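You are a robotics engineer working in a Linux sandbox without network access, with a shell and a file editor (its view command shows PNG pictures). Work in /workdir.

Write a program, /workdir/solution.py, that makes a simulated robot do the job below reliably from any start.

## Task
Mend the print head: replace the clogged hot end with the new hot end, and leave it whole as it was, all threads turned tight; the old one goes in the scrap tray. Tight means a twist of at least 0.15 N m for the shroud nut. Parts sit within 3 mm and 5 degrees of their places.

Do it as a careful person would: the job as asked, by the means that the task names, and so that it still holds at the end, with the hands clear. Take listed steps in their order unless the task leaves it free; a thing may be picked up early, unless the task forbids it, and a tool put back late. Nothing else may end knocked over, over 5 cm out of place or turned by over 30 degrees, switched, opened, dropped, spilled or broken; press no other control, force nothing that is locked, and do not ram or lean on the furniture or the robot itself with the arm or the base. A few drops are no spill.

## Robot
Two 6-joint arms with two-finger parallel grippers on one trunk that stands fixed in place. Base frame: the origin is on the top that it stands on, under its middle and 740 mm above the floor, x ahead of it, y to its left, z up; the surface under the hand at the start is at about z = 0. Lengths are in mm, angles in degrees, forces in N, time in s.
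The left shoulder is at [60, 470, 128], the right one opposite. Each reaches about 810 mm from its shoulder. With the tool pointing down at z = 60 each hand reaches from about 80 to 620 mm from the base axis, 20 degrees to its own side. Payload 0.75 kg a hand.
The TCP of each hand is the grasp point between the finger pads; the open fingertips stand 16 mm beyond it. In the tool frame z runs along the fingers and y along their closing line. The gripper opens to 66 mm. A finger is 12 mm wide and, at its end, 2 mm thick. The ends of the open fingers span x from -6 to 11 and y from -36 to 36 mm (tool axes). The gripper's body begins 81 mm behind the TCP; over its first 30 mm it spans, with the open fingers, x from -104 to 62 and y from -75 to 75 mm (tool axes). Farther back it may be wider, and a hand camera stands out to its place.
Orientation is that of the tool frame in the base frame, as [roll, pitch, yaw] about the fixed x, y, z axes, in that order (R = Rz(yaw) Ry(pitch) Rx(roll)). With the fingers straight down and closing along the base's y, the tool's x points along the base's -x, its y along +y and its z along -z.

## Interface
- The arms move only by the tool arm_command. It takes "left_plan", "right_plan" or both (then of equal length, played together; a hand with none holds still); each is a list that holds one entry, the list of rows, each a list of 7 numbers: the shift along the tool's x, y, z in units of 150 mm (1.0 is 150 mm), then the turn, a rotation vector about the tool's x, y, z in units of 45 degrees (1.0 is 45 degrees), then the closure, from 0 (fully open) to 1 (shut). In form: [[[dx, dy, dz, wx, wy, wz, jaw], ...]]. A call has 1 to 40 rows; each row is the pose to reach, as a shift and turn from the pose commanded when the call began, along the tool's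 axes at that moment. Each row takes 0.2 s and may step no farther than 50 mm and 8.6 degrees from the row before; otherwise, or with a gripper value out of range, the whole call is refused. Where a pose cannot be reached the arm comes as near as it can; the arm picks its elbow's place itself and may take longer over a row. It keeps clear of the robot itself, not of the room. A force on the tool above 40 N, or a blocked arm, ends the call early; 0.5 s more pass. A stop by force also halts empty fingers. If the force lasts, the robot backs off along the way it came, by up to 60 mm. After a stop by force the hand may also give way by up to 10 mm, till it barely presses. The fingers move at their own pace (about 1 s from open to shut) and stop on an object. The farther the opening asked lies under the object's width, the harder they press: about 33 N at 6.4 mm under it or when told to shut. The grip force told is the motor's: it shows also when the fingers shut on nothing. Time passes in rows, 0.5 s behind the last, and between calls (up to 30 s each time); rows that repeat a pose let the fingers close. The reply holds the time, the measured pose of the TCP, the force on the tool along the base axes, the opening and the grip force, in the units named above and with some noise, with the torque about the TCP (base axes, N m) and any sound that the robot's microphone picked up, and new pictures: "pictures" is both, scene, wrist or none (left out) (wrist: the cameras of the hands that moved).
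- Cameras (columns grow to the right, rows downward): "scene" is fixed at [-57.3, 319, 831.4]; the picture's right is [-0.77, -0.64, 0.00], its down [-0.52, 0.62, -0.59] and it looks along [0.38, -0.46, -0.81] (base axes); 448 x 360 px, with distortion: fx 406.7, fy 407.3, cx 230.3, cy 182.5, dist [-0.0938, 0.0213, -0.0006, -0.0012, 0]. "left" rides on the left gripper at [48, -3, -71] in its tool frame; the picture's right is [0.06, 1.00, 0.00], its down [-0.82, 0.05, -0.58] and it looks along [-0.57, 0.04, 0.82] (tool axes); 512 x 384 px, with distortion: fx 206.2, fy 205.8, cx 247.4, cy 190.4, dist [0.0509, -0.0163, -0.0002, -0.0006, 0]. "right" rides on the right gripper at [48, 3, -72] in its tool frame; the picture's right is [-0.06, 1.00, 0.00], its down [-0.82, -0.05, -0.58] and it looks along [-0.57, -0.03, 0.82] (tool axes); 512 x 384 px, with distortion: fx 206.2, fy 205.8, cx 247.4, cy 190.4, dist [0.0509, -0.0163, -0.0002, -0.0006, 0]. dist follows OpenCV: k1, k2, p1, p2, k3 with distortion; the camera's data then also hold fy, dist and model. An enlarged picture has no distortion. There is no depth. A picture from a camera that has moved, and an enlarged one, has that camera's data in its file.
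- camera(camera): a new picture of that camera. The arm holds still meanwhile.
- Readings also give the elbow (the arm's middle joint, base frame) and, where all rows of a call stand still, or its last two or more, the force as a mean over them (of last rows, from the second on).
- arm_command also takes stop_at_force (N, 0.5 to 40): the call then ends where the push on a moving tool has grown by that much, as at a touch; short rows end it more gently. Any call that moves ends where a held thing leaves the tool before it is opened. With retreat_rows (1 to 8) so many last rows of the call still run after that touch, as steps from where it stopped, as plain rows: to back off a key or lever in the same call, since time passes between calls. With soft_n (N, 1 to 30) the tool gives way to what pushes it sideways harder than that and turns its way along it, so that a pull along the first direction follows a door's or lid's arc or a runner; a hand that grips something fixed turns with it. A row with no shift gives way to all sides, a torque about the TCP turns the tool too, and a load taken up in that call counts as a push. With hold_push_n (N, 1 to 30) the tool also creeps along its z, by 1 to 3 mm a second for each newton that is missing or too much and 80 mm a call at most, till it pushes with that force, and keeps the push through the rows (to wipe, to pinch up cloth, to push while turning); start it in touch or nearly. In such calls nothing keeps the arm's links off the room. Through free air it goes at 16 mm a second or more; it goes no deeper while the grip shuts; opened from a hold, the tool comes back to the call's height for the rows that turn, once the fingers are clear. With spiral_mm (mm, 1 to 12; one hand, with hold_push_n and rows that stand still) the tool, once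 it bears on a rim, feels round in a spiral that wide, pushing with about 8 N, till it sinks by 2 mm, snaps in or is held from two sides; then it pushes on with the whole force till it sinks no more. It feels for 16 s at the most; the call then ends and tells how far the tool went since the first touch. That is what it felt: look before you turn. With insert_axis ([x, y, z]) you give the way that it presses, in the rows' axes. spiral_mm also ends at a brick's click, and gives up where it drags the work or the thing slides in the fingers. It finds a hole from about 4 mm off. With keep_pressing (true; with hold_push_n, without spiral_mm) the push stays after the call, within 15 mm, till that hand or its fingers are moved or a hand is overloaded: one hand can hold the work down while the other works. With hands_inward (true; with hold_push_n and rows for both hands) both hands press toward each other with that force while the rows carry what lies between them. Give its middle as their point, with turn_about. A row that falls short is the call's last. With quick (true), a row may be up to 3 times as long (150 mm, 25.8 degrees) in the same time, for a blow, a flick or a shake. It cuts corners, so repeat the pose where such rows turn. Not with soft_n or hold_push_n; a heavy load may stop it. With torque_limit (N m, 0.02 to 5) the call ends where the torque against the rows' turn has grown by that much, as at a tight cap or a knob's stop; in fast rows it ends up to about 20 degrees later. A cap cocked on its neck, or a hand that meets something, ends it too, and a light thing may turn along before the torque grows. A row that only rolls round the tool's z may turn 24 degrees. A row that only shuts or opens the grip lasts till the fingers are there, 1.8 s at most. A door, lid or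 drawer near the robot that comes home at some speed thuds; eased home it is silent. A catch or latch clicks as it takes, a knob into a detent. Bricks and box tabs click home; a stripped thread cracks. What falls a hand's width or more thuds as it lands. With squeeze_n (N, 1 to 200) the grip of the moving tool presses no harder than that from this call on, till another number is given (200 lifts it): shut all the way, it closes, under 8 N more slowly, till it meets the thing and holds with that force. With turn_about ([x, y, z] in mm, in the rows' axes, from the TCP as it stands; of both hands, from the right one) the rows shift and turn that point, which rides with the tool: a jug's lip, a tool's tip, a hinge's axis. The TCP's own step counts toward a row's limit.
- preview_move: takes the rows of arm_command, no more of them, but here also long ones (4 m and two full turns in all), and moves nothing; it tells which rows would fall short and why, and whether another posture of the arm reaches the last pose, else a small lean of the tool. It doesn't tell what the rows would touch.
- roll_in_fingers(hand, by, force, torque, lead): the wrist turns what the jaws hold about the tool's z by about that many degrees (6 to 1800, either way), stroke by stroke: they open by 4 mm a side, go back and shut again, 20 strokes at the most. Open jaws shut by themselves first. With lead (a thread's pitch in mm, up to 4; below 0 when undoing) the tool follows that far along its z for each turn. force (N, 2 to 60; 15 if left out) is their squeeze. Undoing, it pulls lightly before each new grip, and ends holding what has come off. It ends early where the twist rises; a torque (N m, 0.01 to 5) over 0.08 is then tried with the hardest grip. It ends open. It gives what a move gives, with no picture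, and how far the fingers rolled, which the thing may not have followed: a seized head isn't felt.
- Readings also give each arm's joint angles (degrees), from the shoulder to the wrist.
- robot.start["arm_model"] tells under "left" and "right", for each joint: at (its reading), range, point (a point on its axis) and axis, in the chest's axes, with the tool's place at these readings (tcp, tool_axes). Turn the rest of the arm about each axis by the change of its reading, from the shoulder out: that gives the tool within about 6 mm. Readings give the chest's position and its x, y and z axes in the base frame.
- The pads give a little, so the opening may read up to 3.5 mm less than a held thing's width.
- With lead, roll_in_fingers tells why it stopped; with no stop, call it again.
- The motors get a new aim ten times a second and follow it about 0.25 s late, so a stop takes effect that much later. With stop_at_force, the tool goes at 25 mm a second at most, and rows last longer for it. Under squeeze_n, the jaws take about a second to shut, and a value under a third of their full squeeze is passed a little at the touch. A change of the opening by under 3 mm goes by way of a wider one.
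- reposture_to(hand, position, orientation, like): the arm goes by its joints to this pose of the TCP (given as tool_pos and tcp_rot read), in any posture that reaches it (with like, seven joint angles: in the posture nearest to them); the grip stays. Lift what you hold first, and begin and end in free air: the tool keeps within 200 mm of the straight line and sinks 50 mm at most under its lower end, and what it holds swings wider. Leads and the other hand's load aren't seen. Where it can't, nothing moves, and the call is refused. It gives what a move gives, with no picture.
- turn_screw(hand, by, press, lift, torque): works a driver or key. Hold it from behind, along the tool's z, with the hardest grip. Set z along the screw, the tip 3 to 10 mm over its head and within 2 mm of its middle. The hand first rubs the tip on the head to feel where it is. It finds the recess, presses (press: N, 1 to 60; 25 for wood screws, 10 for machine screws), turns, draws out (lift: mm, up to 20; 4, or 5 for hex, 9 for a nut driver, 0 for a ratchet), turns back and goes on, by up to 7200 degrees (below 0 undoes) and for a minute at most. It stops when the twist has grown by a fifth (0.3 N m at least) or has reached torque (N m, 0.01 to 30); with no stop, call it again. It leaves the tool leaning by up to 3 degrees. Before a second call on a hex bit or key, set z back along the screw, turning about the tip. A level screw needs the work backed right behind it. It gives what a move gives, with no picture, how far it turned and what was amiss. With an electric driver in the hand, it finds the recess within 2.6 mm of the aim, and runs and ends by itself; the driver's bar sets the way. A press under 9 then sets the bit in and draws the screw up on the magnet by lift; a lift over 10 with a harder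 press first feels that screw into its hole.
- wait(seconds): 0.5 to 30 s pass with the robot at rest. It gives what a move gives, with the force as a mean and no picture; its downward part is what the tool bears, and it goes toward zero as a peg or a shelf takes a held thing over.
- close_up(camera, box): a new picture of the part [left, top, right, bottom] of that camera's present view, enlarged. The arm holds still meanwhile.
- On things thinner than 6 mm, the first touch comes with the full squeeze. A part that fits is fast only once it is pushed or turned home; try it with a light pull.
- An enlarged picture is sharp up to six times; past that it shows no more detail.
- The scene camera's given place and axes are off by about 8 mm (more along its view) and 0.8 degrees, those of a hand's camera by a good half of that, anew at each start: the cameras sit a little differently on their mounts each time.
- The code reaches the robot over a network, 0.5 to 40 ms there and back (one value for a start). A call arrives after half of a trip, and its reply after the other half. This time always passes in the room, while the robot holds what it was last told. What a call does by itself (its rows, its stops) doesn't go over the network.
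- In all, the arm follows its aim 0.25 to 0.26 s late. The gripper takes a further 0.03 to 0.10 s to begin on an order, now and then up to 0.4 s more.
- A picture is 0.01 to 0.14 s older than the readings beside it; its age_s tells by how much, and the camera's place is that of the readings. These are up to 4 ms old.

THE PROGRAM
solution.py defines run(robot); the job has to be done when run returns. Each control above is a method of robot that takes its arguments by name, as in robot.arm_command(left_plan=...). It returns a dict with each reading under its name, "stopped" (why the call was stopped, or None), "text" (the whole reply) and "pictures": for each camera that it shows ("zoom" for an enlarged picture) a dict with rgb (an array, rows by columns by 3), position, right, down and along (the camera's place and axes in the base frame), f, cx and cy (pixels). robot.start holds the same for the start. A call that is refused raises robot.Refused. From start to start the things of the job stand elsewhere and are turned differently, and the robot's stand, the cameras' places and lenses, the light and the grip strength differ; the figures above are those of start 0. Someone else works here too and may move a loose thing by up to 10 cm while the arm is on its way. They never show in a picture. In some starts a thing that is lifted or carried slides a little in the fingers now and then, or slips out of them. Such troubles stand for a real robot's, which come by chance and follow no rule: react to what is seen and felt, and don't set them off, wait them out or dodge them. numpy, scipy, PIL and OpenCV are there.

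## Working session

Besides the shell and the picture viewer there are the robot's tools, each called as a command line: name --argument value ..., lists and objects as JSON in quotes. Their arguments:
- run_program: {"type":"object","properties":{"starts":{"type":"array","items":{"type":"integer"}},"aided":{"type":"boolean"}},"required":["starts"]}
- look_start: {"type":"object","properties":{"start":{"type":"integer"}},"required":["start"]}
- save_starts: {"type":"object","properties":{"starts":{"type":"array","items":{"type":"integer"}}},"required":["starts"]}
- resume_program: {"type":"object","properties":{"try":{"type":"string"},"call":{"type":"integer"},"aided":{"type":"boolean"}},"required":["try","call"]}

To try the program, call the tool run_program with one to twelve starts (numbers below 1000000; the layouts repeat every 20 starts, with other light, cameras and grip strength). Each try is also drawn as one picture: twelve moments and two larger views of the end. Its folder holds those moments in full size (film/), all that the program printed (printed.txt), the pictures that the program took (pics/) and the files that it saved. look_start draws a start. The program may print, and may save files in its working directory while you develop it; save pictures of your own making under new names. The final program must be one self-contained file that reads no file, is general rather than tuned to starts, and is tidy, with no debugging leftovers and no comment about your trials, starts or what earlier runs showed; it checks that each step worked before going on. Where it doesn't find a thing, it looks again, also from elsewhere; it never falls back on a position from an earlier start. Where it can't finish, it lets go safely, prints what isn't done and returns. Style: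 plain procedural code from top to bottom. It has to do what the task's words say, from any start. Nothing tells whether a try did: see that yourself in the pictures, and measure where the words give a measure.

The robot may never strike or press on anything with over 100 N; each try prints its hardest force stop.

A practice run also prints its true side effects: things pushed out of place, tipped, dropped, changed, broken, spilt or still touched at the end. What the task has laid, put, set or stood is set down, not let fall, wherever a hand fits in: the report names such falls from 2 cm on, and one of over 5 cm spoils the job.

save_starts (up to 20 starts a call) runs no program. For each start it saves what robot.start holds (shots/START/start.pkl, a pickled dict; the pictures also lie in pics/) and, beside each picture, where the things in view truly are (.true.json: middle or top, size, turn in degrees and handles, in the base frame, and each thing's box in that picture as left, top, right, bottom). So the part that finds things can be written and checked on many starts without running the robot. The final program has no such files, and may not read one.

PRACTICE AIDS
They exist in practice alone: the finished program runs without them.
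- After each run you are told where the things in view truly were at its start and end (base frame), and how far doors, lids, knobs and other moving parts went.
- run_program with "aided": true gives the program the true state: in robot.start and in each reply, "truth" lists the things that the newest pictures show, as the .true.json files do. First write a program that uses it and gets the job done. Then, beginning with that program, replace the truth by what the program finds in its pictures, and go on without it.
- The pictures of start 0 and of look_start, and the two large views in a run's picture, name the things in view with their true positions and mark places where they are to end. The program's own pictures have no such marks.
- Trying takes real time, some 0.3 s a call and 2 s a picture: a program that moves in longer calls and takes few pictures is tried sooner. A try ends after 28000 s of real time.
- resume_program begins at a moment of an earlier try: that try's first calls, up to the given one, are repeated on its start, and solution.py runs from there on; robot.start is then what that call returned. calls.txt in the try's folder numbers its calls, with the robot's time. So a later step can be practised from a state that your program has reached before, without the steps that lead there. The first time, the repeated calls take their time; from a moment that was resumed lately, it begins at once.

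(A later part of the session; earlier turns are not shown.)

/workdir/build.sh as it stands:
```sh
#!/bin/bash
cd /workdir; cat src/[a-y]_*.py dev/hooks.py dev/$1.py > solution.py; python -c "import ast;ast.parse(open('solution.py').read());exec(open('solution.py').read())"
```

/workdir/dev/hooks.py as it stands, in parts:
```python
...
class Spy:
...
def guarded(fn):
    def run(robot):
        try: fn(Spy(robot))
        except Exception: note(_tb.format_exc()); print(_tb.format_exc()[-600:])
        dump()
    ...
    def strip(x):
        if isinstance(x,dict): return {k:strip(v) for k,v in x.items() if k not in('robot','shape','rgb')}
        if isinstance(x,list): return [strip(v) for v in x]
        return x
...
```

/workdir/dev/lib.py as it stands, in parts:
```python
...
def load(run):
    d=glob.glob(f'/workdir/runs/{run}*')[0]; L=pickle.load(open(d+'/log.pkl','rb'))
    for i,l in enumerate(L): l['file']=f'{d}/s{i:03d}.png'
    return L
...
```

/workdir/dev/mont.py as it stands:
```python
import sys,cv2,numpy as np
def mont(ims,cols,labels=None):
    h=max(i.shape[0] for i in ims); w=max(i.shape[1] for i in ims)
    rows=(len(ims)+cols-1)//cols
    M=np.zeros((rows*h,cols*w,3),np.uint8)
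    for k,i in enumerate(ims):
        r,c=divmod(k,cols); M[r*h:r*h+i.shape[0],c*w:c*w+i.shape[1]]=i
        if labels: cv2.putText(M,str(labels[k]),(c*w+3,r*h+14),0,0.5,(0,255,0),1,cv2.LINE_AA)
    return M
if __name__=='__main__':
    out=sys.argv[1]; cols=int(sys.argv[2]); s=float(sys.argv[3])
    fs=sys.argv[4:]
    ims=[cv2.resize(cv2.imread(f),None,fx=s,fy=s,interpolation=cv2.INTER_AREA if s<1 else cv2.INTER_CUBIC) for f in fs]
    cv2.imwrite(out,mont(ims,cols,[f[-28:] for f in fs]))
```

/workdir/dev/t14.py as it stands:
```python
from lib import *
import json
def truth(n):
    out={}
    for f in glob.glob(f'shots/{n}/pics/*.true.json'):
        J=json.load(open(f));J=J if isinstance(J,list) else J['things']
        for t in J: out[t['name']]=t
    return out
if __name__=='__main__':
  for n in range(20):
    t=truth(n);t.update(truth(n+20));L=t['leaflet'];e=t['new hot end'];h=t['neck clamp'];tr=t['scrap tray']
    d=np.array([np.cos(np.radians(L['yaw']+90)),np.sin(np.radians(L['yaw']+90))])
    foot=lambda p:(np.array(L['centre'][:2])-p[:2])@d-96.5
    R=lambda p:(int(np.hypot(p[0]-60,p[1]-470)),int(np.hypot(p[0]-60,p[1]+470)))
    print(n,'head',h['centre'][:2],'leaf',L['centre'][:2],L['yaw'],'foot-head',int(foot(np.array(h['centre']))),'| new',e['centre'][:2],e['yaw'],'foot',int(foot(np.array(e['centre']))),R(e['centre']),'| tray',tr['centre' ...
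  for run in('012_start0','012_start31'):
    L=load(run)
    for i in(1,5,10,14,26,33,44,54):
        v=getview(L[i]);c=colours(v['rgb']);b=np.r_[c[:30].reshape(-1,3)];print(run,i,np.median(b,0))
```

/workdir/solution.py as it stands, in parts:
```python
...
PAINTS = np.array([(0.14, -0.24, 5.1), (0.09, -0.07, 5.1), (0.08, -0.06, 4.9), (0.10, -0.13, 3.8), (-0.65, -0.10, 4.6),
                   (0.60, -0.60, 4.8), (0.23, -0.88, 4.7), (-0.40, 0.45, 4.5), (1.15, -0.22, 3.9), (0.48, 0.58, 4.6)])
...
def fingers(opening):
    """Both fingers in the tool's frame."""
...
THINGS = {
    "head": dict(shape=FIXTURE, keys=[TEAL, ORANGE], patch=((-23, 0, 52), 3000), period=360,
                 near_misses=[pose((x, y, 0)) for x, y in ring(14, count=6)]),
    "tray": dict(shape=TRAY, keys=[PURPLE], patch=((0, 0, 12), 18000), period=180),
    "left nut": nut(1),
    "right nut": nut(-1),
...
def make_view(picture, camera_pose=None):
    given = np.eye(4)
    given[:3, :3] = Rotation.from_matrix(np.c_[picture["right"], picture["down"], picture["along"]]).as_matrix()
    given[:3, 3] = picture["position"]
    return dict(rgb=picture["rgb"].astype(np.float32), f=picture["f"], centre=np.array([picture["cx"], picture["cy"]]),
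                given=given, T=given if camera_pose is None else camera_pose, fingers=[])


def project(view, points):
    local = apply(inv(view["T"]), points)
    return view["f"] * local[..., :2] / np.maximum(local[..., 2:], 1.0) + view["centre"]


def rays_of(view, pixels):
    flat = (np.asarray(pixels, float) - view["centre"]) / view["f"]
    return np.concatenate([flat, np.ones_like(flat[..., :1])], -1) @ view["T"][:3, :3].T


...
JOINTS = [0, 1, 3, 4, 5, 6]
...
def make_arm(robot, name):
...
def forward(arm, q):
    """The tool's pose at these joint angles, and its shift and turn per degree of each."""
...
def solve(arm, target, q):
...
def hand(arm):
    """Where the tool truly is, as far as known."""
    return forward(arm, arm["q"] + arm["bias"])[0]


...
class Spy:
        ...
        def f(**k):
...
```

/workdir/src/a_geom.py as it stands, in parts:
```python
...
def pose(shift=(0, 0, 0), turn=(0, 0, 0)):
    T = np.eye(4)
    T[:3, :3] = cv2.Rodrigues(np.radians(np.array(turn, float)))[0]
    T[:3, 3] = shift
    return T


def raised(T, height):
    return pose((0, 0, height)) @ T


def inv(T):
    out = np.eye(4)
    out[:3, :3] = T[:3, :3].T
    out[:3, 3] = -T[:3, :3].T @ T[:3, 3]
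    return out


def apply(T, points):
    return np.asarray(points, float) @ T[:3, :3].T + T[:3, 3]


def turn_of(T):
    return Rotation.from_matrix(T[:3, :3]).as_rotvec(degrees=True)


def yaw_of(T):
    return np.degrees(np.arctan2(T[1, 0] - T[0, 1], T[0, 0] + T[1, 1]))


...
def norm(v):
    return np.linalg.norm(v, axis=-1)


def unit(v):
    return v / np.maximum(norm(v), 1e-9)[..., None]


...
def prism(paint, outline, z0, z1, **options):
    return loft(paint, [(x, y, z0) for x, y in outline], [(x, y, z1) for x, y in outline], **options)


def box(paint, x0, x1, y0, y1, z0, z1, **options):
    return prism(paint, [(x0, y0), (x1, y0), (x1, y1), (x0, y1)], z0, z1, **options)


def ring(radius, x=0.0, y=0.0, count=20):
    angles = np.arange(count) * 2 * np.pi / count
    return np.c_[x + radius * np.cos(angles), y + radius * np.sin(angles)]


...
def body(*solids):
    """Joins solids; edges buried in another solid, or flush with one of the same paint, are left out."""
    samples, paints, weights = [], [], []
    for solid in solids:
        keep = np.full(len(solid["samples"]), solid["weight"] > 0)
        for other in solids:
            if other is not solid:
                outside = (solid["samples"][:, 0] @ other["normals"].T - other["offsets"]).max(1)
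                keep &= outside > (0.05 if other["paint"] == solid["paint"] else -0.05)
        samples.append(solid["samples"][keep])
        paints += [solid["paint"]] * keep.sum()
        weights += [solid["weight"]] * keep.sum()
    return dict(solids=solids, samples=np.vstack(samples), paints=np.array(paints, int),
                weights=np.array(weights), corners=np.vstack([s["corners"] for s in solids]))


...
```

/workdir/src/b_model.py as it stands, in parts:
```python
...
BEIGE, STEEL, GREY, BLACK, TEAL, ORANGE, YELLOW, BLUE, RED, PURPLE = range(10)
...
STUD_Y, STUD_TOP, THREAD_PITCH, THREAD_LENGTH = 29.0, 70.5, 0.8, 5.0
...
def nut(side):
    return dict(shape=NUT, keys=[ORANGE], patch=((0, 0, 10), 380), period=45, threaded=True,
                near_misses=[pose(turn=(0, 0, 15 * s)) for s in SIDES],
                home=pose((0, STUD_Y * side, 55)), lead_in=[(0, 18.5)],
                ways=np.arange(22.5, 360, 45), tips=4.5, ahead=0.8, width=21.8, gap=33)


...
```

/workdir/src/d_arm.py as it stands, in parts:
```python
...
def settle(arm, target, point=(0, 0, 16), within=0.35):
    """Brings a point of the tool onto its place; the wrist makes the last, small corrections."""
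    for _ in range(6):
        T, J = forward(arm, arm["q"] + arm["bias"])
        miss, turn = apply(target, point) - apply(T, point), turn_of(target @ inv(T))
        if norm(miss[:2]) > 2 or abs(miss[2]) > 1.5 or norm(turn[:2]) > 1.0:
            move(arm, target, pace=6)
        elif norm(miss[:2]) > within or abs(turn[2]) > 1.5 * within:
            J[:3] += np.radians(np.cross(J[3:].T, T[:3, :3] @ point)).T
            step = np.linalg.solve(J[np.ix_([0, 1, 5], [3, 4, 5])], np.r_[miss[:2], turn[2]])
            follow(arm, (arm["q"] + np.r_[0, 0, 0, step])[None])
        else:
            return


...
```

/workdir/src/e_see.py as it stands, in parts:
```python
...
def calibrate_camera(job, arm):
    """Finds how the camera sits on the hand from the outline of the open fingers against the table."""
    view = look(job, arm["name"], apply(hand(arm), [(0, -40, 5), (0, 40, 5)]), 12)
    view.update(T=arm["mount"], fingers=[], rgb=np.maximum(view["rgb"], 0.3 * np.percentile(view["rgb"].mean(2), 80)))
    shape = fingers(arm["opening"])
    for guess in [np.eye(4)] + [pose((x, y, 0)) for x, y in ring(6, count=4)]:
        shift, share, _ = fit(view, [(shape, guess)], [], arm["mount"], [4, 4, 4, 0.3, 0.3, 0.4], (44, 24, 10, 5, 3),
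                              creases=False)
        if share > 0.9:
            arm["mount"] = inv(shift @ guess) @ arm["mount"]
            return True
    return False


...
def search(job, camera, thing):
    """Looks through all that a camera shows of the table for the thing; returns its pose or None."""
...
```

```bash
cd /workdir && python - <<'E'
s=open('src/a_geom.py').read()
s=s.replace('''        paints += [solid["paint"]] * keep.sum()
        weights += [solid["weight"]] * keep.sum()''','''        paints.append(np.full(keep.sum(), solid["paint"]))
        weights.append(np.full(keep.sum(), solid["weight"]))''')
s=s.replace("paints=np.array(paints, int)","paints=np.concatenate(paints)").replace("weights=np.array(weights)","weights=np.concatenate(weights)")
open('src/a_geom.py','w').write(s)
E
cat > dev/mock.py <<'E'
"""Kinematic stand-in for the robot, to catch logic errors offline: python dev/mock.py START [events]"""
import os,sys
os.environ['OMP_NUM_THREADS']='1';os.environ['OPENBLAS_NUM_THREADS']='1'
os.chdir('/workdir')
from lib import *
from t14 import truth
class Mock:
    class Refused(Exception): pass
    def __init__(s,n,events=None):
        s.start=pickle.load(open(f'shots/{n}/start.pkl','rb'));s.start.pop('truth',None);t=truth(n);t.update(truth((n+20)%40));s.rng=np.random.default_rng(n)
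        s.H=pose((*t['neck clamp']['centre'][:2],0));s.clock=0;s.events=events;s.n=0
        s.T={k:s.H@v['home'] for k,v in THINGS.items() if 'home' in v};s.T['head']=s.H
        e=t['new hot end'];s.T['new hot end']=pose(e['centre'],(0,0,e['yaw']+90))@pose((4,0,-11))
        e=t['scrap tray'];s.T['tray']=pose((*e['centre'][:2],0),(0,0,e['yaw']))
        s.arm={k:make_arm(s,k) for k in('left','right')};s.th={'left nut':0.,'right nut':0.}
        for a in s.arm.values(): a.update(bias=s.rng.normal(0,1,6)*[.4,.4,.4,1,1,1],held=None,tq=0.)
    def read(s,stopped=None):
        r=dict(stopped=stopped,text='',clock=s.clock,pictures={})
        for k,a in s.arm.items():
            T=forward(a,a['q'])[0];q=np.zeros(7);q[JOINTS]=a['q']
            r.update({k+'_tool_pos':T[:3,3].tolist(),k+'_tcp_rot':Rotation.from_matrix(T[:3,:3]).as_euler('xyz',degrees=True).tolist(),k+'_joint angles':q.tolist(),k+'_opening':a['opening'],k+'_torque':[0,0,a['tq']],k+'_wrist_force':[0,0,0],k+'_finger_force':0})
        return r
    def wait(s,seconds): s.clock+=seconds;return s.read()
    def drop(s,a):
        n=a['held'];a['held']=None;T=s.T[n];h=s.H@THINGS[n]['home'];e=inv(h)@T
        if norm(e[:2,3])<3: s.T[n]=h@pose((0,0,min(5,s.th.get(n,0))),(0,0,yaw_of(e) if n in s.th else 0));return
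        k=np.abs(T[2,:3]).argmax();up=T[:3,k]*np.sign(T[2,k]);c=apply(T,THINGS[n]['shape']['corners']).mean(0)
        T=pose(c,unit(np.cross(up,(0,0,1)))*np.degrees(np.arccos(min(1,up[2]))))@pose(-c)@T
        z=4*(np.abs((inv(s.T['tray'])@T)[:2,3])<(50,70)).all()-apply(T,THINGS[n]['shape']['corners'])[:,2].min()
        if z<-10 or z>8: print('MOCK fall',n,z)
        s.T[n]=raised(T,z)
    def arm_command(s,torque_limit=None,squeeze_n=None,**k):
        (name,rows),=[(a[:-5],b[0]) for a,b in k.items() if a.endswith('_plan')];a=s.arm[name];B=forward(a,a['aim'])[0];prev=np.eye(4);s.n+=1;stopped=None
        assert 1<=len(rows)<=40
        for r in rows:
            X=pose(np.array(r[:3])*150,np.array(r[3:6])*45);d=inv(prev)@X;prev=X;w=turn_of(d)
            if norm(d[:3,3])>50 or (norm(w)>8.6 and not(norm(w[:2])<.01 and norm(w)<=24.01)): raise s.Refused('row too long %s %s'%(d[:3,3],w))
        for r in rows:
            X=B@pose(np.array(r[:3])*150,np.array(r[3:6])*45);a['aim']=solve(a,X,a['aim']);s.clock+=.2;before=hand(a)
            if abs(a['aim'][5])>175.5: print('MOCK q6 limit',a['aim'])
            c=a['aim']-a['sag'];a['q']=np.clip(a['q'],c-a['drag'],c+a['drag']);gap=66*(1-r[6])
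            if a['held'] and gap>a['opening']: s.drop(a)
            if not a['held']:
                for n,t in THINGS.items():
                    if 'width' not in t: continue
                    c=apply(inv(before)@s.T[n],t['shape']['samples'][:,0]);c=c[(c[:,2]<16)&(np.abs(c[:,0]-3)<21)]
                    if len(c) and abs(c[:,1].min()+c[:,1].max())<8 and c[:,0].min()<6 and c[:,0].max()>0:
                        w=np.ptp(c[:,1]);w=t['width'] if n=='shroud' or abs(w-t['width'])<3 else w
                        if gap<w<a['opening']: a.update(held=n,G=inv(before)@s.T[n],opening=w-.8)
                if not a['held']: a['opening']=gap;a['tq']=0.
            if a['held']:
                n=a['held'];T=hand(a)@a['G'];h=s.H@THINGS[n]['home'];e=inv(h)@T
                if n in s.th and norm(e[:2,3])<4 and (e[2,3]<6 or s.th[n]<4.8):
                    s.th[n]=min(5,s.th[n]+.8*yaw_of(hand(a)@inv(before))/360)
                    if s.th[n]<4.8 or e[2,3]<5:
                        T=raised(T,max(0,s.th[n])-e[2,3]);a['q']=solve(a,T@inv(a['G']),a['q']+a['bias'])-a['bias']
                    a['tq']=max(0,-s.th[n])*8
                    if torque_limit and a['tq']>torque_limit: stopped='torque'
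                elif n not in s.th and norm(e[:2,3])<4 and e[2,3]<0:
                    T=raised(T,-e[2,3]);a['q']=solve(a,T@inv(a['G']),a['q']+a['bias'])-a['bias']
                s.T[n]=T
            if s.events: stopped=s.events(s,a) or stopped
            if stopped: break
        s.clock+=.5
        return s.read(stopped)
    def close_up(s,camera,box):
        p=dict(s.start['pictures'][camera]);h,w=p['rgb'].shape[:2];z=w/(box[2]-box[0])
        p.update(f=p['f']*z,cx=(p['cx']-box[0])*z,cy=(p['cy']-box[1])*z);p.pop('dist');v=make_view(p)
        sc=[(THINGS[n]['shape'],T) for n,T in s.T.items()]
        if camera in s.arm: a=s.arm[camera];v['T']=hand(a)@a['mount'];sc.append((fingers(a['opening']),hand(a)))
        eye=v['T'][:3,3];rays=rays_of(v,np.stack(np.meshgrid(np.arange(w),np.arange(h)),-1));D=np.full((h,w),np.inf);C=np.tile(PAINTS[0],(h,w,1))
        for sh,T in sc:
            o=apply(inv(T),eye)
            for so in sh['solids']:
                px=project(v,apply(T,so['corners']));x0,y0=np.clip(px.min(0),0,(w,h)).astype(int);x1,y1=np.clip(px.max(0)+2,0,(w,h)).astype(int)
                if x1<=x0 or y1<=y0: continue
                sl=rays[y0:y1,x0:x1]@(T[:3,:3]@so['normals'].T)+1e-12;re=(so['offsets']-so['normals']@o)/sl;en=np.where(sl<0,re,0);f=en.argmax(-1);en=en.max(-1)
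                hit=(en<np.where(sl>0,re,np.inf).min(-1))&(en<D[y0:y1,x0:x1]);D[y0:y1,x0:x1][hit]=en[hit]
                C[y0:y1,x0:x1][hit]=PAINTS[so['paint']]+np.outer((so['normals']@T[:3,:3].T@(.1,.15,.4))[f[hit]]-.3,(0,0,1))
        g=C[...,2]-(C[...,0]+C[...,1])/3
        p['rgb']=np.clip(cv2.GaussianBlur(np.exp(np.stack([g+C[...,0],g,g+C[...,1]],-1))-15,(0,0),.7),0,255).astype(np.uint8)
        r=s.read();r['pictures']={'zoom':p};return r
if __name__=='__main__':
    n=int(sys.argv[1]);ev=None
    if len(sys.argv)>2: import events;ev=eval('events.'+sys.argv[2])
    m=Mock(n,ev);src=open('solution.py').read();d=f'/tmp/mock{n}';os.system(f'rm -rf {d};mkdir {d}');os.chdir(d);ns={};exec(compile(src,'/workdir/solution.py','exec'),ns);ns['run'](m)
    print('mock',n,'t %.0f calls %d'%(m.clock,m.n),{k:round(float(norm((inv(m.H@v['home'])@m.T[k])[:3,3])),1) for k,v in THINGS.items() if 'home' in v},'in tray',(inv(m.T['tray'])@m.T['clogged hot end'])[:3,3],m.th)
E
./build.sh x6; nproc; time python dev/mock.py 0
```

```text
2
^^^^^^^^^^^^^^^^^^^^^^^^^^^^^^
  File "/workdir/solution.py", line 289, in visible_edges
    samples, paints, weights, outline, pixels = (a[keep] for a in (samples, paints, weights, outline, pixels))
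    ^^^^^^^^^^^^^^^^^^^^^^^^^^^^^^^^^^^^^^^^^
  File "/workdir/solution.py", line 289, in <genexpr>
    samples, paints, weights, outline, pixels = (a[keep] for a in (samples, paints, weights, outline, pixels))
                                                 ~^^^^^^
IndexError: boolean index did not match indexed array along axis 0; size of axis is 1 but size of corresponding boolean axis is 448

mock 0 t 4 calls 2 {'left nut': 0.0, 'right nut': 0.0, 'shroud': 0.0, 'fan': 0.0, 'clamp': 0.0, 'clogged hot end': 0.0, 'new hot end': 149.8} in tray [-261.74 -103.06   18.  ] {'left nut': 0.0, 'right nut': 0.0}
real	0m1.017s
user	0m0.925s
sys	0m0.090s
```

```bash
cd /workdir && sed -n 275,292p solution.py; sed -n '/^def body/,/^def cast/p' solution.py
```

```text
def visible_edges(view, group, others, creases):
    """Edge points of the group that the view should show: place, picture normal, colour step, weight."""
    eye = view["T"][:3, 3]
    samples = np.vstack([shape["samples"] @ T[:3, :3].T + np.outer([1, 0, 0, 0], T[:3, 3]) for shape, T in group])
    paints = np.vstack([shape["paints"] for shape, _ in group])
    weights = np.concatenate([shape["weights"] for shape, _ in group])
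    facing = np.einsum("nij,nj->ni", samples[:, 2:], unit(eye - samples[:, 0]))
    outline = (facing > 0).sum(1) == 1
    crease = creases & (facing.min(1) > 0.08) & ((samples[:, 2] * samples[:, 3]).sum(1) < 0.7)
    pixels = project(view, samples[:, 0])
    keep = (outline | crease) & in_picture(view, pixels, 4)
    scene = group + others + moved(view["T"], view["fingers"])
    keep[keep] = cast(eye, samples[keep, 0] - eye, scene, 0.1)[0] > 0.997
    samples, paints, weights, outline, pixels = (a[keep] for a in (samples, paints, weights, outline, pixels))
    points = samples[:, 0]
    normals = unit(project(view, points + 0.1 * samples[:, 1]) - pixels) @ np.array([[0.0, 1], [-1, 0]])
    outward = project(view, points + 0.1 * (samples[:, 2] + samples[:, 3])) - pixels
def body(*solids):
    """Joins solids; edges buried in another solid, or flush with one of the same paint, are left out."""
    samples, paints, weights = [], [], []
    for solid in solids:
        keep = np.full(len(solid["samples"]), solid["weight"] > 0)
        for other in solids:
            if other is not solid:
                outside = (solid["samples"][:, 0] @ other["normals"].T - other["offsets"]).max(1)
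                keep &= outside > (0.05 if other["paint"] == solid["paint"] else -0.05)
        samples.append(solid["samples"][keep])
        paints.append(np.full(keep.sum(), solid["paint"]))
        weights.append(np.full(keep.sum(), solid["weight"]))
    return dict(solids=solids, samples=np.vstack(samples), paints=np.concatenate(paints),
                weights=np.concatenate(weights), corners=np.vstack([s["corners"] for s in solids]))


def cast(origin, rays, scene, shrink=0.0):
```

```bash
cd /workdir && sed -i 's/paints = np.vstack(\[shape\["paints"\]/paints = np.concatenate([shape["paints"]/' src/c_fit.py && ./build.sh x6; (time python dev/mock.py 0) 2>&1 | tail -20 & python dev/mock.py 12 | tail; wait
```

```text
r/solution.py", line 521, in send
    reply = arm["robot"].arm_command(**{arm["name"] + "_plan": [rows]}, **options)
  File "/workdir/solution.py", line 1142, in f
    r=getattr(s.r,n)(**k); DEV['n']+=1
  File "/workdir/dev/mock.py", line 37, in arm_command
    if norm(d[:3,3])>50 or (norm(w)>8.6 and not(norm(w[:2])<.01 and norm(w)<=24.01)): raise s.Refused('row too long %s %s'%(d[:3,3],w))
                                                                                      ^^^^^^^^^^^^^^^^^^^^^^^^^^^^^^^^^^^^^^^^^^^^^^^^^
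Mock.Refused: row too long [-0.42  0.06 -0.  ] [ -0.    -0.12 -16.9 ]

mock 0 t 58 calls 21 {'left nut': 0.0, 'right nut': 0.0, 'shroud': 0.0, 'fan': 0.0, 'clamp': 0.0, 'clogged hot end': 0.0, 'new hot end': 149.8} in tray [-261.74 -103.06   18.  ] {'left nut': 0.0, 'right nut': 0.0}

real	0m18.583s
user	0m16.956s
sys	0m1.242s
    try: r=f(*a,**k)
           ~^^^^^^^^
  File "/workdir/solution.py", line 957, in pick_up
    reach_for(job, arm, part, later)
    ~~~~~~~~~^^^^^^^^^^^^^^^^^^^^^^^
  File "/workdir/solution.py", line 905, in reach_for
    raise Setback("the %s isn't where it was" % part["name"])
Setback: the right nut isn't where it was

mock 12 t 85 calls 33 {'left nut': 0.0, 'right nut': 55.3, 'shroud': 0.0, 'fan': 0.0, 'clamp': 0.0, 'clogged hot end': 0.0, 'new hot end': 140.1} in tray [-306.55  -28.35   18.  ] {'left nut': 0.0, 'right nut': np.float64(0.1573132355360021)}
```

```bash
cd /workdir && cut -c1-200 /tmp/mock0/notes.txt | head -40; cut -c1-200 /tmp/mock12/notes.txt | sed -n '28,50p'
```

```text
[2 4s] move l [210. 370. 200.] [ 0. -0.  0.] err [ 0.  0. -0.] 
[3 4s] calibrate_camera True 1.0 [ 47.7  -3.4 -71.3] [-28.2 -26.4  83.6]
[5 7s] move r [ 210. -370.  200.] [ 0. -0. -0.] err [-0.  0. -0.] 
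[6 7s] calibrate_camera False 0.76 0.76 0.76 0.76 0.76 [ 48.1   2.4 -70.8] [-27.  -28.5  90.2]
[7 10s] move r [ 210.  -370.1  200. ] [ -0.   0. -40.] err [-0.  -0.1  0. ] 
[8 10s] calibrate_camera True 1.0 [ 48.1   2.4 -70.7] [-27.  -28.4  90.2]
[9 12s] move l [210. 370. 200.] [ 0. -0.  0.] err [ 0.  0. -0.] 
[10 15s] move r [ 210. -370.  200.] [ 0. -0. -0.] err [-0.  0. -0.] 
[12 15s] measure #4 head(None) o0.91 0.94 o0.98 -> [ 1.1 -0.3 -0.4] [-0.  0. -0.]
[13 19s] move l [307.2  59.9 170. ] [ 0. -0. -0.] err [ 0.  0. -0.] 
[15 19s] measure #6 head(None) o0.95 0.95 o0.97 -> [0.4 0.1 0.7] [ 0.3  0.1 -0.3]
[15 19s] find head [307.2  61.2   0. ] [ 0.   0.  -0.3] bias [array([-0.05, -0.26,  0.54,  0.13, -0.61, -0.06]), array([0., 0., 0., 0., 0., 0.])]
[16 21s] move l [237.2 111.6 150. ] [-0. -0. -0.] err [-0.  0. -0.] 
[18 21s] measure #8 head(table) o0.68 0.96 -> [ 1.9  0.3 -0.2] [ 0.   0.1 -0. ]
[19 25s] move l [210. 370. 200.] [-0. -0. -0.] err [-0.  0. -0.] 
[20 29s] move r [237.3  11.5 150. ] [-0. -0. -0.] err [ 0.1 -0.  -0. ] 
[22 29s] measure #10 head(table) o0.74 0.96 -> [0.6 1.6 0.6] [-0.1  1.4 -0.1]
[23 31s] move l [210. 370. 200.] [-0. -0. -0.] err [-0.  0. -0.] 
[24 36s] move r [ 210. -370.  200.] [0. 0. 0.] err [-0. -0. -0.] 
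[26 36s] measure #12 tray(None) o0.96 1.0 o0.99 -> [-0.2 -0.6 -1. ] [-0.   0.   2.7]
[27 39s] move r [ 251.  -219.1  170. ] [-0. -0.  0.] err [ 0. -0. -0.] 
[29 39s] measure #14 tray(None) o0.98 1.0 o1.00 -> [ 0.6 -1.   0.8] [-0.   0.  -0.1]
[29 39s] find tray [ 253.1 -218.     0. ] [ 0.  -0.  62.6] bias [array([-0.06, -0.31,  0.6 ,  0.05, -0.65,  0.01]), array([ 0.59,  0.71, -0.69, -1.27, -0.6 ,  0.46])]
[30 41s] move l [210. 370. 200.] [-0. -0. -0.] err [-0.  0. -0.] 
[31 44s] move r [ 209.9 -369.9  200. ] [ 0.  0. -0.] err [-0.1  0.1 -0. ] 
[33 44s] measure #16 new hot end(None) o0.87 0.95 o0.96 -> [ 1.6  1.2 -2.2] [ 0.6 -0.2 -2.4]
[34 48s] move r [327.2 -28.1 170. ] [0. 0. 0.] err [-0.  0.  0.] 
[36 48s] measure #18 new hot end(None) o0.97 0.95 o0.90 -> [-0.2  0.8 -1.2] [0.2 0.2 0.1]
[36 48s] find new hot end [398.8 -27.3   0. ] [  0.   -0.  -92.3] bias [array([-0.06, -0.31,  0.6 ,  0.05, -0.65,  0.01]), array([ 0.56,  1.  , -1.47, -1.19,  0.13,  0.44])]
[36 48s] CHECKPOINT right nut table
[37 52s] move r [ 210. -370.  200.] [ 0. -0.  0.] err [-0.  0. -0.] 
[38 56s] move l [307.9  32.5 125.5] [ 0.  -0.  22.2] err [ 0.1  0.  -0. ] 
[39 56s] measure #19 head(table) 0.94 -> [0.5 0.2 0.4] [-0.  -0.1  0.1]
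[40 56s] measure #20 right nut(head) 0.67 0.64 0.68 o0.95 -> [ 0.9  0.4 -2.7] [ 0.7 -0.6 -9.4]
[41 58s] move l [308.6  32.7  92.4] [ 0.5 -0.7 12.7] err [-0.  0. -0.] 
[42 58s] measure #21 head(table) 0.95 -> [0.  0.  0.1] [-0.   0.1 -0. ]
[43 58s] measure #22 right nut(head) 0.62 0.63 0.52 o0.94 -> [ 0.3 -0.1  0.2] [-0.2 -0.6 16.9]
[43 58s] Traceback (most recent call last):
  File "/workdir/solution.py", line 1156, in run
    try: fn(Spy(robot))
[35 48s] measure #17 new hot end(None) o0.77 0.96 o0.91 -> [ 0.7  0.5 -0.3] [-0.1  0.3 -1.2]
[36 51s] move r [ 293.7 -127.3  170. ] [-0. -0.  0.] err [ 0. -0. -0.] 
[38 51s] measure #19 new hot end(None) o0.93 0.97 o0.94 -> [-0.7 -0.7  0.4] [ 0.2  0.1 -0.4]
[38 51s] find new hot end [ 289.7 -126.5    0. ] [  0.   -0.  178.4] bias [array([-0.03,  1.69, -1.66,  0.65,  2.26,  0.17]), array([-1.33, -0.95,  0.5 ,  1.24, -0.29, -1.99])]
[38 51s] CHECKPOINT right nut table
[39 54s] move r [363.8 -22.2 125.5] [ 0.  -0.  23.9] err [ 0. -0. -0.] 
[40 54s] measure #20 head(table) 0.94 -> [ 1.2 -2.   1.2] [0.2 0.1 0. ]
[41 54s] measure #21 right nut(head) 0.66 0.67 0.61 o0.95 -> [ 0.9  0.2 -2.5] [ 0.3 -0.7  8.8]
[42 56s] move r [364.5 -21.9  92.5] [ 0.2 -0.8 32.7] err [ 0. -0. -0.] 
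[43 56s] measure #22 head(table) 0.95 -> [-0.  0.  0.] [-0.1  0.   0. ]
[44 56s] measure #23 right nut(head) 0.64 0.56 0.63 o0.89 -> [ 1.   0.5 -2.1] [ 0.2 -0.4 -7.1]
[45 57s] move r [365.7 -21.6  90.6] [ 0.4 -1.2 25.6] err [ 0.3 -0.2  0.2] 
[45 57s] settle err [ 0.3 -0.2  0.2] [ 0. -0. -0.]
[46 59s] move r [365.7 -21.6  71. ] [ 0.4 -1.2 25.6] err [ 0.3 -0.2 -0. ] 
[46 59s] settle err [ 0.3 -0.2 -0. ] [ 0.  0. -0.]
[47 62s] roll 189 q6 -157.3 [365.7 -21.8  71.1] [   1.5    0.3 -145.1] F[0, 0, 0] T[0, 0, 0] op 21.0 ff 0
[48 65s] roll -315 q6 157.3 [365.8 -21.7  71.1] [  1.3  -0.3 -99.7] F[0, 0, 0] T[0, 0, 0.0] op 33.0 ff 0
[49 66s] move r [362.9 -23.2  71.4] [  0.1   0.  -99.7] err [-0.   0.2 -0. ] 
[49 66s] settle err [-0.   0.2 -0. ] [ 0.1 -0.1  0. ]
[50 70s] roll 315 q6 -157.3 [362.8 -23.2  71.4] [   0.1    0.1 -145.3] F[0, 0, 0] T[0, 0, 0.0] op 0.0 ff 0
[50 70s] !! pick_up the fingers came off the right nut
[52 73s] move r [362.8 -23.2 115.1] [   0.1    0.2 -145.3] err [0.  0.  0.1] F[0, 0, 0] T[0, 0, 0.0] op 12.000000000000004 ff 0
[53 76s] move r [362.2 -22.3 122.2] [ -0.1  -0.1 169.3] err [-0.1  0.1  0.1] 
```

```bash
cd /workdir && python - <<'E'
def sub(f,a,b):
    s=open(f).read();assert a in s,(f,a);open(f,'w').write(s.replace(a,b))
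sub('src/b_model.py',"ways=np.arange(22.5, 360, 45)","ways=range(0, 360, 45)")
sub('src/b_model.py',"home=pose((0, STUD_Y * side, 55))","home=pose((0, STUD_Y * side, 55), (0, 0, 22.5))")
sub('src/d_arm.py',"or norm(turn[:2]) > 1.0:","or norm(turn[:2]) > 1.0 or abs(turn[2]) > 3:")
sub('src/e_see.py','''    view.update(T=arm["mount"], fingers=[], rgb=np.maximum(view["rgb"], 0.3 * np.percentile(view["rgb"].mean(2), 80)))
''','''    light = view["rgb"].max(2)
    view.update(T=arm["mount"], fingers=[], rgb=np.dstack([np.maximum(light, 0.3 * np.percentile(light, 80))] * 3))
''')
sub('dev/mock.py',"sc=[(THINGS[n]['shape'],T) for n,T in s.T.items()]","sc=[(THINGS[n]['shape'],T) for n,T in s.T.items()]+[(LOBE,s.T[n]@pose(turn=(0,0,45*k))) for n in s.th for k in range(4)]")
sub('dev/mock.py',"class Mock:","LOBE=body(prism(ORANGE,ring(10.44+.45*np.cos(np.arange(48)*np.pi/3),count=48)[[-2,-1,0,1,2,22,23,24,25,26]],4.4,13.6),prism(ORANGE,ring(10.05,count=24),4.4,13.6))\nclass Mock:")
sub('dev/hooks.py',"print(_tb.format_exc()[-600:])","print(_tb.format_exc()[-200:])")
E
cat > dev/sub.py <<'E'
def sub(f,a,b):
    f=f if '/' in f else '/workdir/src/'+f
    s=open(f).read();assert a in s,(f,a);open(f,'w').write(s.replace(a,b))
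def redef(f,name,text):
    """replace the top-level function name by text"""
    import re
    f=f if '/' in f else '/workdir/src/'+f
    s=open(f).read();m=re.search(r'^def %s\(.*?(?=^\S(?<!\))|\Z)'%name,s[:],re.S|re.M)
    a=m.start();m2=re.search(r'\n\n\n(?=\S)',s[a:]);b=a+m2.start()+1 if m2 else len(s)
    open(f,'w').write(s[:a]+text.strip('\n')+'\n'+s[b:] if text.strip() else s[:a-2]+s[b:])
E
./build.sh x6; (time python dev/mock.py 0) 2>&1 | tail -20 & python dev/mock.py 12 | tail; wait
```

```text
Trying again: the fingers missed the shroud.
Trying again: the fingers missed the shroud.
Trying again: the fingers missed the shroud.
Trying again: the fingers missed the shroud.
Trying again: the fingers missed the shroud.
in g
    try: r=f(*a,**k)
           ~^^^^^^^^
  File "/workdir/solution.py", line 964, in pick_up
    raise Setback("the fingers missed the %s" % part["name"])
Setback: the fingers missed the shroud

mock 0 t 262 calls 106 {'left nut': 146.6, 'right nut': 145.7, 'shroud': 0.0, 'fan': 0.0, 'clamp': 0.0, 'clogged hot end': 0.0, 'new hot end': 149.8} in tray [-261.74 -103.06   18.  ] {'left nut': 5, 'right nut': 5}

real	0m35.460s
user	0m32.705s
sys	0m2.320s
Trying again: the fingers missed the shroud.
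Trying again: the fingers missed the shroud.
in g
    try: r=f(*a,**k)
           ~^^^^^^^^
  File "/workdir/solution.py", line 964, in pick_up
    raise Setback("the fingers missed the %s" % part["name"])
Setback: the fingers missed the shroud

mock 12 t 269 calls 109 {'left nut': 105.3, 'right nut': 168.7, 'shroud': 0.0, 'fan': 0.0, 'clamp': 0.0, 'clogged hot end': 0.0, 'new hot end': 140.1} in tray [-306.55  -28.35   18.  ] {'left nut': 5, 'right nut': 5}
```

```bash
cd /workdir && sed -i 's/np.abs(c\[:,0\]-3)<21)/np.abs(c[:,0]-3)<(9 if n=="shroud" else 21))/' dev/mock.py; (time python dev/mock.py 0) 2>&1 | tail -20 & python dev/mock.py 12 | tail; wait
```

```text
Trying again: the fingers missed the shroud.
Trying again: the fingers missed the shroud.
Trying again: the fingers missed the shroud.
Trying again: the fingers missed the shroud.
Trying again: the fingers missed the shroud.
in g
    try: r=f(*a,**k)
           ~^^^^^^^^
  File "/workdir/solution.py", line 964, in pick_up
    raise Setback("the fingers missed the %s" % part["name"])
Setback: the fingers missed the shroud

mock 0 t 262 calls 106 {'left nut': 146.6, 'right nut': 145.7, 'shroud': 0.0, 'fan': 0.0, 'clamp': 0.0, 'clogged hot end': 0.0, 'new hot end': 149.8} in tray [-261.74 -103.06   18.  ] {'left nut': 5, 'right nut': 5}

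real	0m31.927s
user	0m29.343s
sys	0m2.040s
Trying again: the fingers missed the shroud.
Trying again: the fingers missed the shroud.
in g
    try: r=f(*a,**k)
           ~^^^^^^^^
  File "/workdir/solution.py", line 964, in pick_up
    raise Setback("the fingers missed the %s" % part["name"])
Setback: the fingers missed the shroud

mock 12 t 269 calls 109 {'left nut': 105.3, 'right nut': 168.7, 'shroud': 0.0, 'fan': 0.0, 'clamp': 0.0, 'clogged hot end': 0.0, 'new hot end': 140.1} in tray [-306.55  -28.35   18.  ] {'left nut': 5, 'right nut': 5}
```

```bash
cd /workdir && sed -i 's/opening=w-.8)$/opening=w-.8);break/' dev/mock.py; (time python dev/mock.py 0) 2>&1 | tail -20 & python dev/mock.py 12 | tail; wait
```

```text
Trying again: the clamp isn't in the fingers as it was.
Trying again: the clamp isn't in the fingers as it was.
Trying again: the clamp isn't in the fingers as it was.
Trying again: the clamp isn't in the fingers as it was.
~~^^^^^^^^^^^^^^^^
  File "/workdir/solution.py", line 954, in look_in_hand
    raise Setback("the %s isn't in the fingers as it was" % part["name"])
Setback: the clamp isn't in the fingers as it was

mock 12 t 380 calls 149 {'left nut': 105.3, 'right nut': 168.7, 'shroud': 172.0, 'fan': 167.1, 'clamp': 55.5, 'clogged hot end': 308.0, 'new hot end': 0.0} in tray [-0.24  0.15  3.9 ] {'left nut': 5, 'right nut': 5}
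Trying again: the clogged hot end doesn't lie in the tray.
Trying again: the new hot end has been moved.
Trying again: the new hot end has been moved.
Trying again: the new hot end isn't where it was.
Trying again: the new hot end has been moved.
Trying again: the new hot end isn't in the fingers as it was.
^^^^^^^^^^^^
  File "/workdir/solution.py", line 954, in look_in_hand
    raise Setback("the %s isn't in the fingers as it was" % part["name"])
Setback: the new hot end isn't in the fingers as it was

mock 0 t 1277 calls 625 {'left nut': 146.6, 'right nut': 145.7, 'shroud': 147.4, 'fan': 146.7, 'clamp': 153.8, 'clogged hot end': 281.7, 'new hot end': 150.3} in tray [ 0.06 -0.14  3.9 ] {'left nut': 5, 'right nut': 5}

real	4m0.026s
user	3m10.539s
sys	0m48.629s
```

```bash
cd /workdir && grep -a "NONE\|===\|!!" /tmp/mock0/notes.txt | cut -c1-170 | sed -n '11,28p'; grep -a "NONE" /tmp/mock0/notes.txt | cut -c1-170; grep -a "NONE" /tmp/mock12/notes.txt | head -2;  grep -a -B1 "been moved" /tmp/mock0/notes.txt | head -3
```

```text
[159 279s] pick_up === left clogged hot end on left [ 2.4  0.1 24.1] [180.  -0.   0.]
[166 290s] lay_aside === left clogged hot end on table [295.3 -60.    0. ] [ 0.   0.  -0.3]
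[176 312s] pick_up === right clogged hot end on right [ 2.5 -0.  24. ] [-180.    0.   -0.]
[185 325s] measure #58 clogged hot end(tray) 0.0 0.0 0.0 o0.00 -> NONE
[185 325s] !! scrap the clogged hot end doesn't lie in the tray
[193 338s] pick_up === right new hot end on right [ 2.5 -0.  24. ] [180.   0.  -0.]
[200 350s] lay_aside === right new hot end on table [294.8 -60.2   0. ] [ -0.    0.  177.7]
[207 359s] pick_up === right new hot end on right [ 2.5 -0.  24. ] [180.   0.  -0.]
[214 368s] lay_aside === right new hot end on table [294.7 -60.    0. ] [  0.   -0.  177.7]
[221 377s] pick_up === right new hot end on right [ 2.5  0.  24. ] [-180.    0.    0.]
[228 386s] lay_aside === right new hot end on table [300.8 -64.8   0. ] [ -9.9   6.6 177.5]
[230 389s] !! pick_up the new hot end has been moved
[233 394s] measure #72 new hot end(table) 0.0 0.0 0.0 o0.15 -> NONE
[242 402s] pick_up === right new hot end on right [ 2.5 -0.  24. ] [-180.   -0.    0.]
[249 411s] lay_aside === right new hot end on table [294.9 -60.1   0. ] [ -0.    0.  177.6]
[256 420s] pick_up === right new hot end on right [ 2.3 -0.1 24. ] [180.  -0.  -0.]
[263 429s] lay_aside === right new hot end on table [294.9 -60.    0. ] [  0.   -0.  177.6]
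[270 438s] pick_up === right new hot end on right [ 2.4 -0.1 24. ] [-180.    0.   -0.]
[185 325s] measure #58 clogged hot end(tray) 0.0 0.0 0.0 o0.00 -> NONE
[233 394s] measure #72 new hot end(table) 0.0 0.0 0.0 o0.15 -> NONE
[281 451s] measure #88 new hot end(table) 0.37 0.36 0.37 o0.71 -> NONE
[330 508s] measure #104 new hot end(table) 0.28 0.27 0.28 o0.19 -> NONE
[379 566s] measure #120 new hot end(table) 0.34 0.34 0.34 o0.57 -> NONE
[427 623s] measure #136 new hot end(table) 0.0 0.0 0.0 o0.54 -> NONE
[476 683s] measure #152 new hot end(table) 0.0 0.0 0.0 o0.15 -> NONE
[479 683s] measure #155 new hot end(table) o0.00 o0.36 0.48 0.48 0.48 o0.66 -> NONE
[483 689s] measure #157 new hot end(None) o0.50 0.35 0.11 0.12 o0.68 -> NONE
[483 689s] measure #157 new hot end(None) 0.13 0.14 0.13 o0.57 -> NONE
[483 689s] measure #157 new hot end(None) 0.16 0.14 0.14 o0.65 -> NONE
[486 693s] measure #159 new hot end(None) o0.47 0.34 0.33 0.34 o0.53 -> NONE
[486 693s] measure #159 new hot end(None) 0.36 0.34 0.34 o0.53 -> NONE
[489 698s] measure #161 new hot end(None) o0.46 0.45 0.51 0.35 o0.67 -> NONE
[499 717s] measure #166 new hot end(None) o0.49 0.43 0.59 0.34 o0.85 -> NONE
[499 717s] measure #166 new hot end(None) 0.54 0.5 0.53 o0.81 -> NONE
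[502 721s] measure #168 new hot end(None) o0.52 0.39 0.39 0.38 o0.55 -> NONE
[502 721s] measure #168 new hot end(None) 0.42 0.4 0.38 o0.62 -> NONE
[513 745s] measure #173 new hot end(table) o0.48 0.43 0.43 0.43 o0.73 -> NONE
[513 745s] measure #173 new hot end(table) 0.43 0.48 0.35 o0.74 -> NONE
[516 750s] measure #175 new hot end(table) o0.52 0.39 0.39 0.38 o0.55 -> NONE
[516 750s] measure #175 new hot end(table) 0.43 0.42 0.39 o0.62 -> NONE
[520 758s] measure #177 new hot end(table) o0.63 0.39 0.43 0.42 o0.81 -> NONE
[520 758s] measure #177 new hot end(table) 0.36 0.14 0.37 o0.63 -> NONE
[520 758s] measure #177 new hot end(table) 0.23 0.21 0.29 o0.43 -> NONE
[527 767s] measure #182 new hot end(table) o0.05 o0.45 0.36 0.36 0.36 o0.43 -> NONE
[527 767s] measure #182 new hot end(table) 0.35 0.35 0.37 o0.44 -> NONE
[532 776s] measure #185 new hot end(table) 0.19 0.15 0.24 o0.19 -> NONE
[581 836s] measure #201 new hot end(table) 0.56 0.04 0.05 o0.58 -> NONE
[637 906s] measure #218 new hot end(table) 0.0 0.0 0.0 o0.16 -> NONE
[684 963s] measure #233 new hot end(table) 0.57 0.05 0.02 o0.47 -> NONE
[730 1019s] measure #248 new hot end(table) 0.0 0.0 0.0 o0.54 -> NONE
[788 1091s] measure #265 new hot end(table) 0.0 0.01 0.01 o0.00 -> NONE
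[836 1149s] measure #281 new hot end(table) 0.35 0.35 0.35 o0.43 -> NONE
[884 1206s] measure #297 new hot end(table) 0.57 0.0 0.0 o0.19 -> NONE
[937 1272s] measure #313 new hot end(right) 0.1 0.07 0.12 o0.26 -> NONE
[940 1277s] measure #314 new hot end(right) 0.1 0.07 0.12 o0.26 -> NONE
[174 308s] measure #54 clogged hot end(tray) 0.0 0.0 0.0 o0.00 -> NONE
[213 368s] measure #69 clamp(left) 0.04 o0.45 -> NONE
[230 389s] measure #71 new hot end(table) 0.82 0.0 0.0 o0.55 -> [-0.4  3.3  4. ] [ 0.  -0.2 -0.4]
[230 389s] !! pick_up the new hot end has been moved
--
```

```bash
cd /workdir && grep -a -B14 -m1 "#69" /tmp/mock12/notes.txt | cut -c1-170; python dev/mont.py dev/m1.png 3 0.8 /tmp/mock12/s06[789].png
```

```text
[202 356s] move l [384.7 161.4  72. ] [ -0.   -0.  -88.6] err [-0.  -0.1  0. ] 
[203 356s] measure #65 clamp(table) 1.0 o0.99 -> [-0.2  0.1  0.4] [ 0. -0.  0.]
[204 358s] move l [384.8 161.7  41.9] [  0.   -0.  -88.6] err [0.3 0.2 0. ] 
[205 358s] measure #66 clamp(table) 1.0 o0.99 -> [ 0.2 -0.2 -0.7] [-0.2 -0.   0. ]
[205 358s] settle err [0.1 0.3 0.7] [0.2 0.  0. ]
[206 359s] move l [384.8 161.4  22. ] [  0.   -0.  -88.7] err [ 0.  -0.1  0. ] 
[206 359s] settle err [ 0.  -0.1  0. ] [ 0. -0. -0.]
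[208 362s] move l [384.8 161.4  37. ] [  0.   -0.  -88.6] err [ 0. -0.  0.] F[0, 0, 0] T[0, 0, 0.0] op 13.2 ff 0
[208 362s] pick_up === left clamp on left [ 3.6 -0.  22. ] [-127.3 -127.3   -0. ]
[209 366s] move l [362.3   2.9 109.7] [  0.   -0.  -88.6] err [-0.1  0.1  0.1] 
[210 366s] measure #67 clamp(left) 1.0 o0.91 -> [ 0.2 -1.2 -2. ] [ 0.2 -0.1  0. ]
[211 366s] measure #68 head(table) 0.83 0.29 0.1 0.08 0.27 0.12 0.09 -> [-1.4  0.6 -0.6] [ 0.2 -0.8  0. ]
[212 368s] move l [362.1   4.1  99.7] [ -0.1  -0.1 -88.6] err [0.  0.1 0.1] 
[212 368s] settle err [-0.   0.1  0.1] [ 0. -0.  0.]
[213 368s] measure #69 clamp(left) 0.04 o0.45 -> NONE
```

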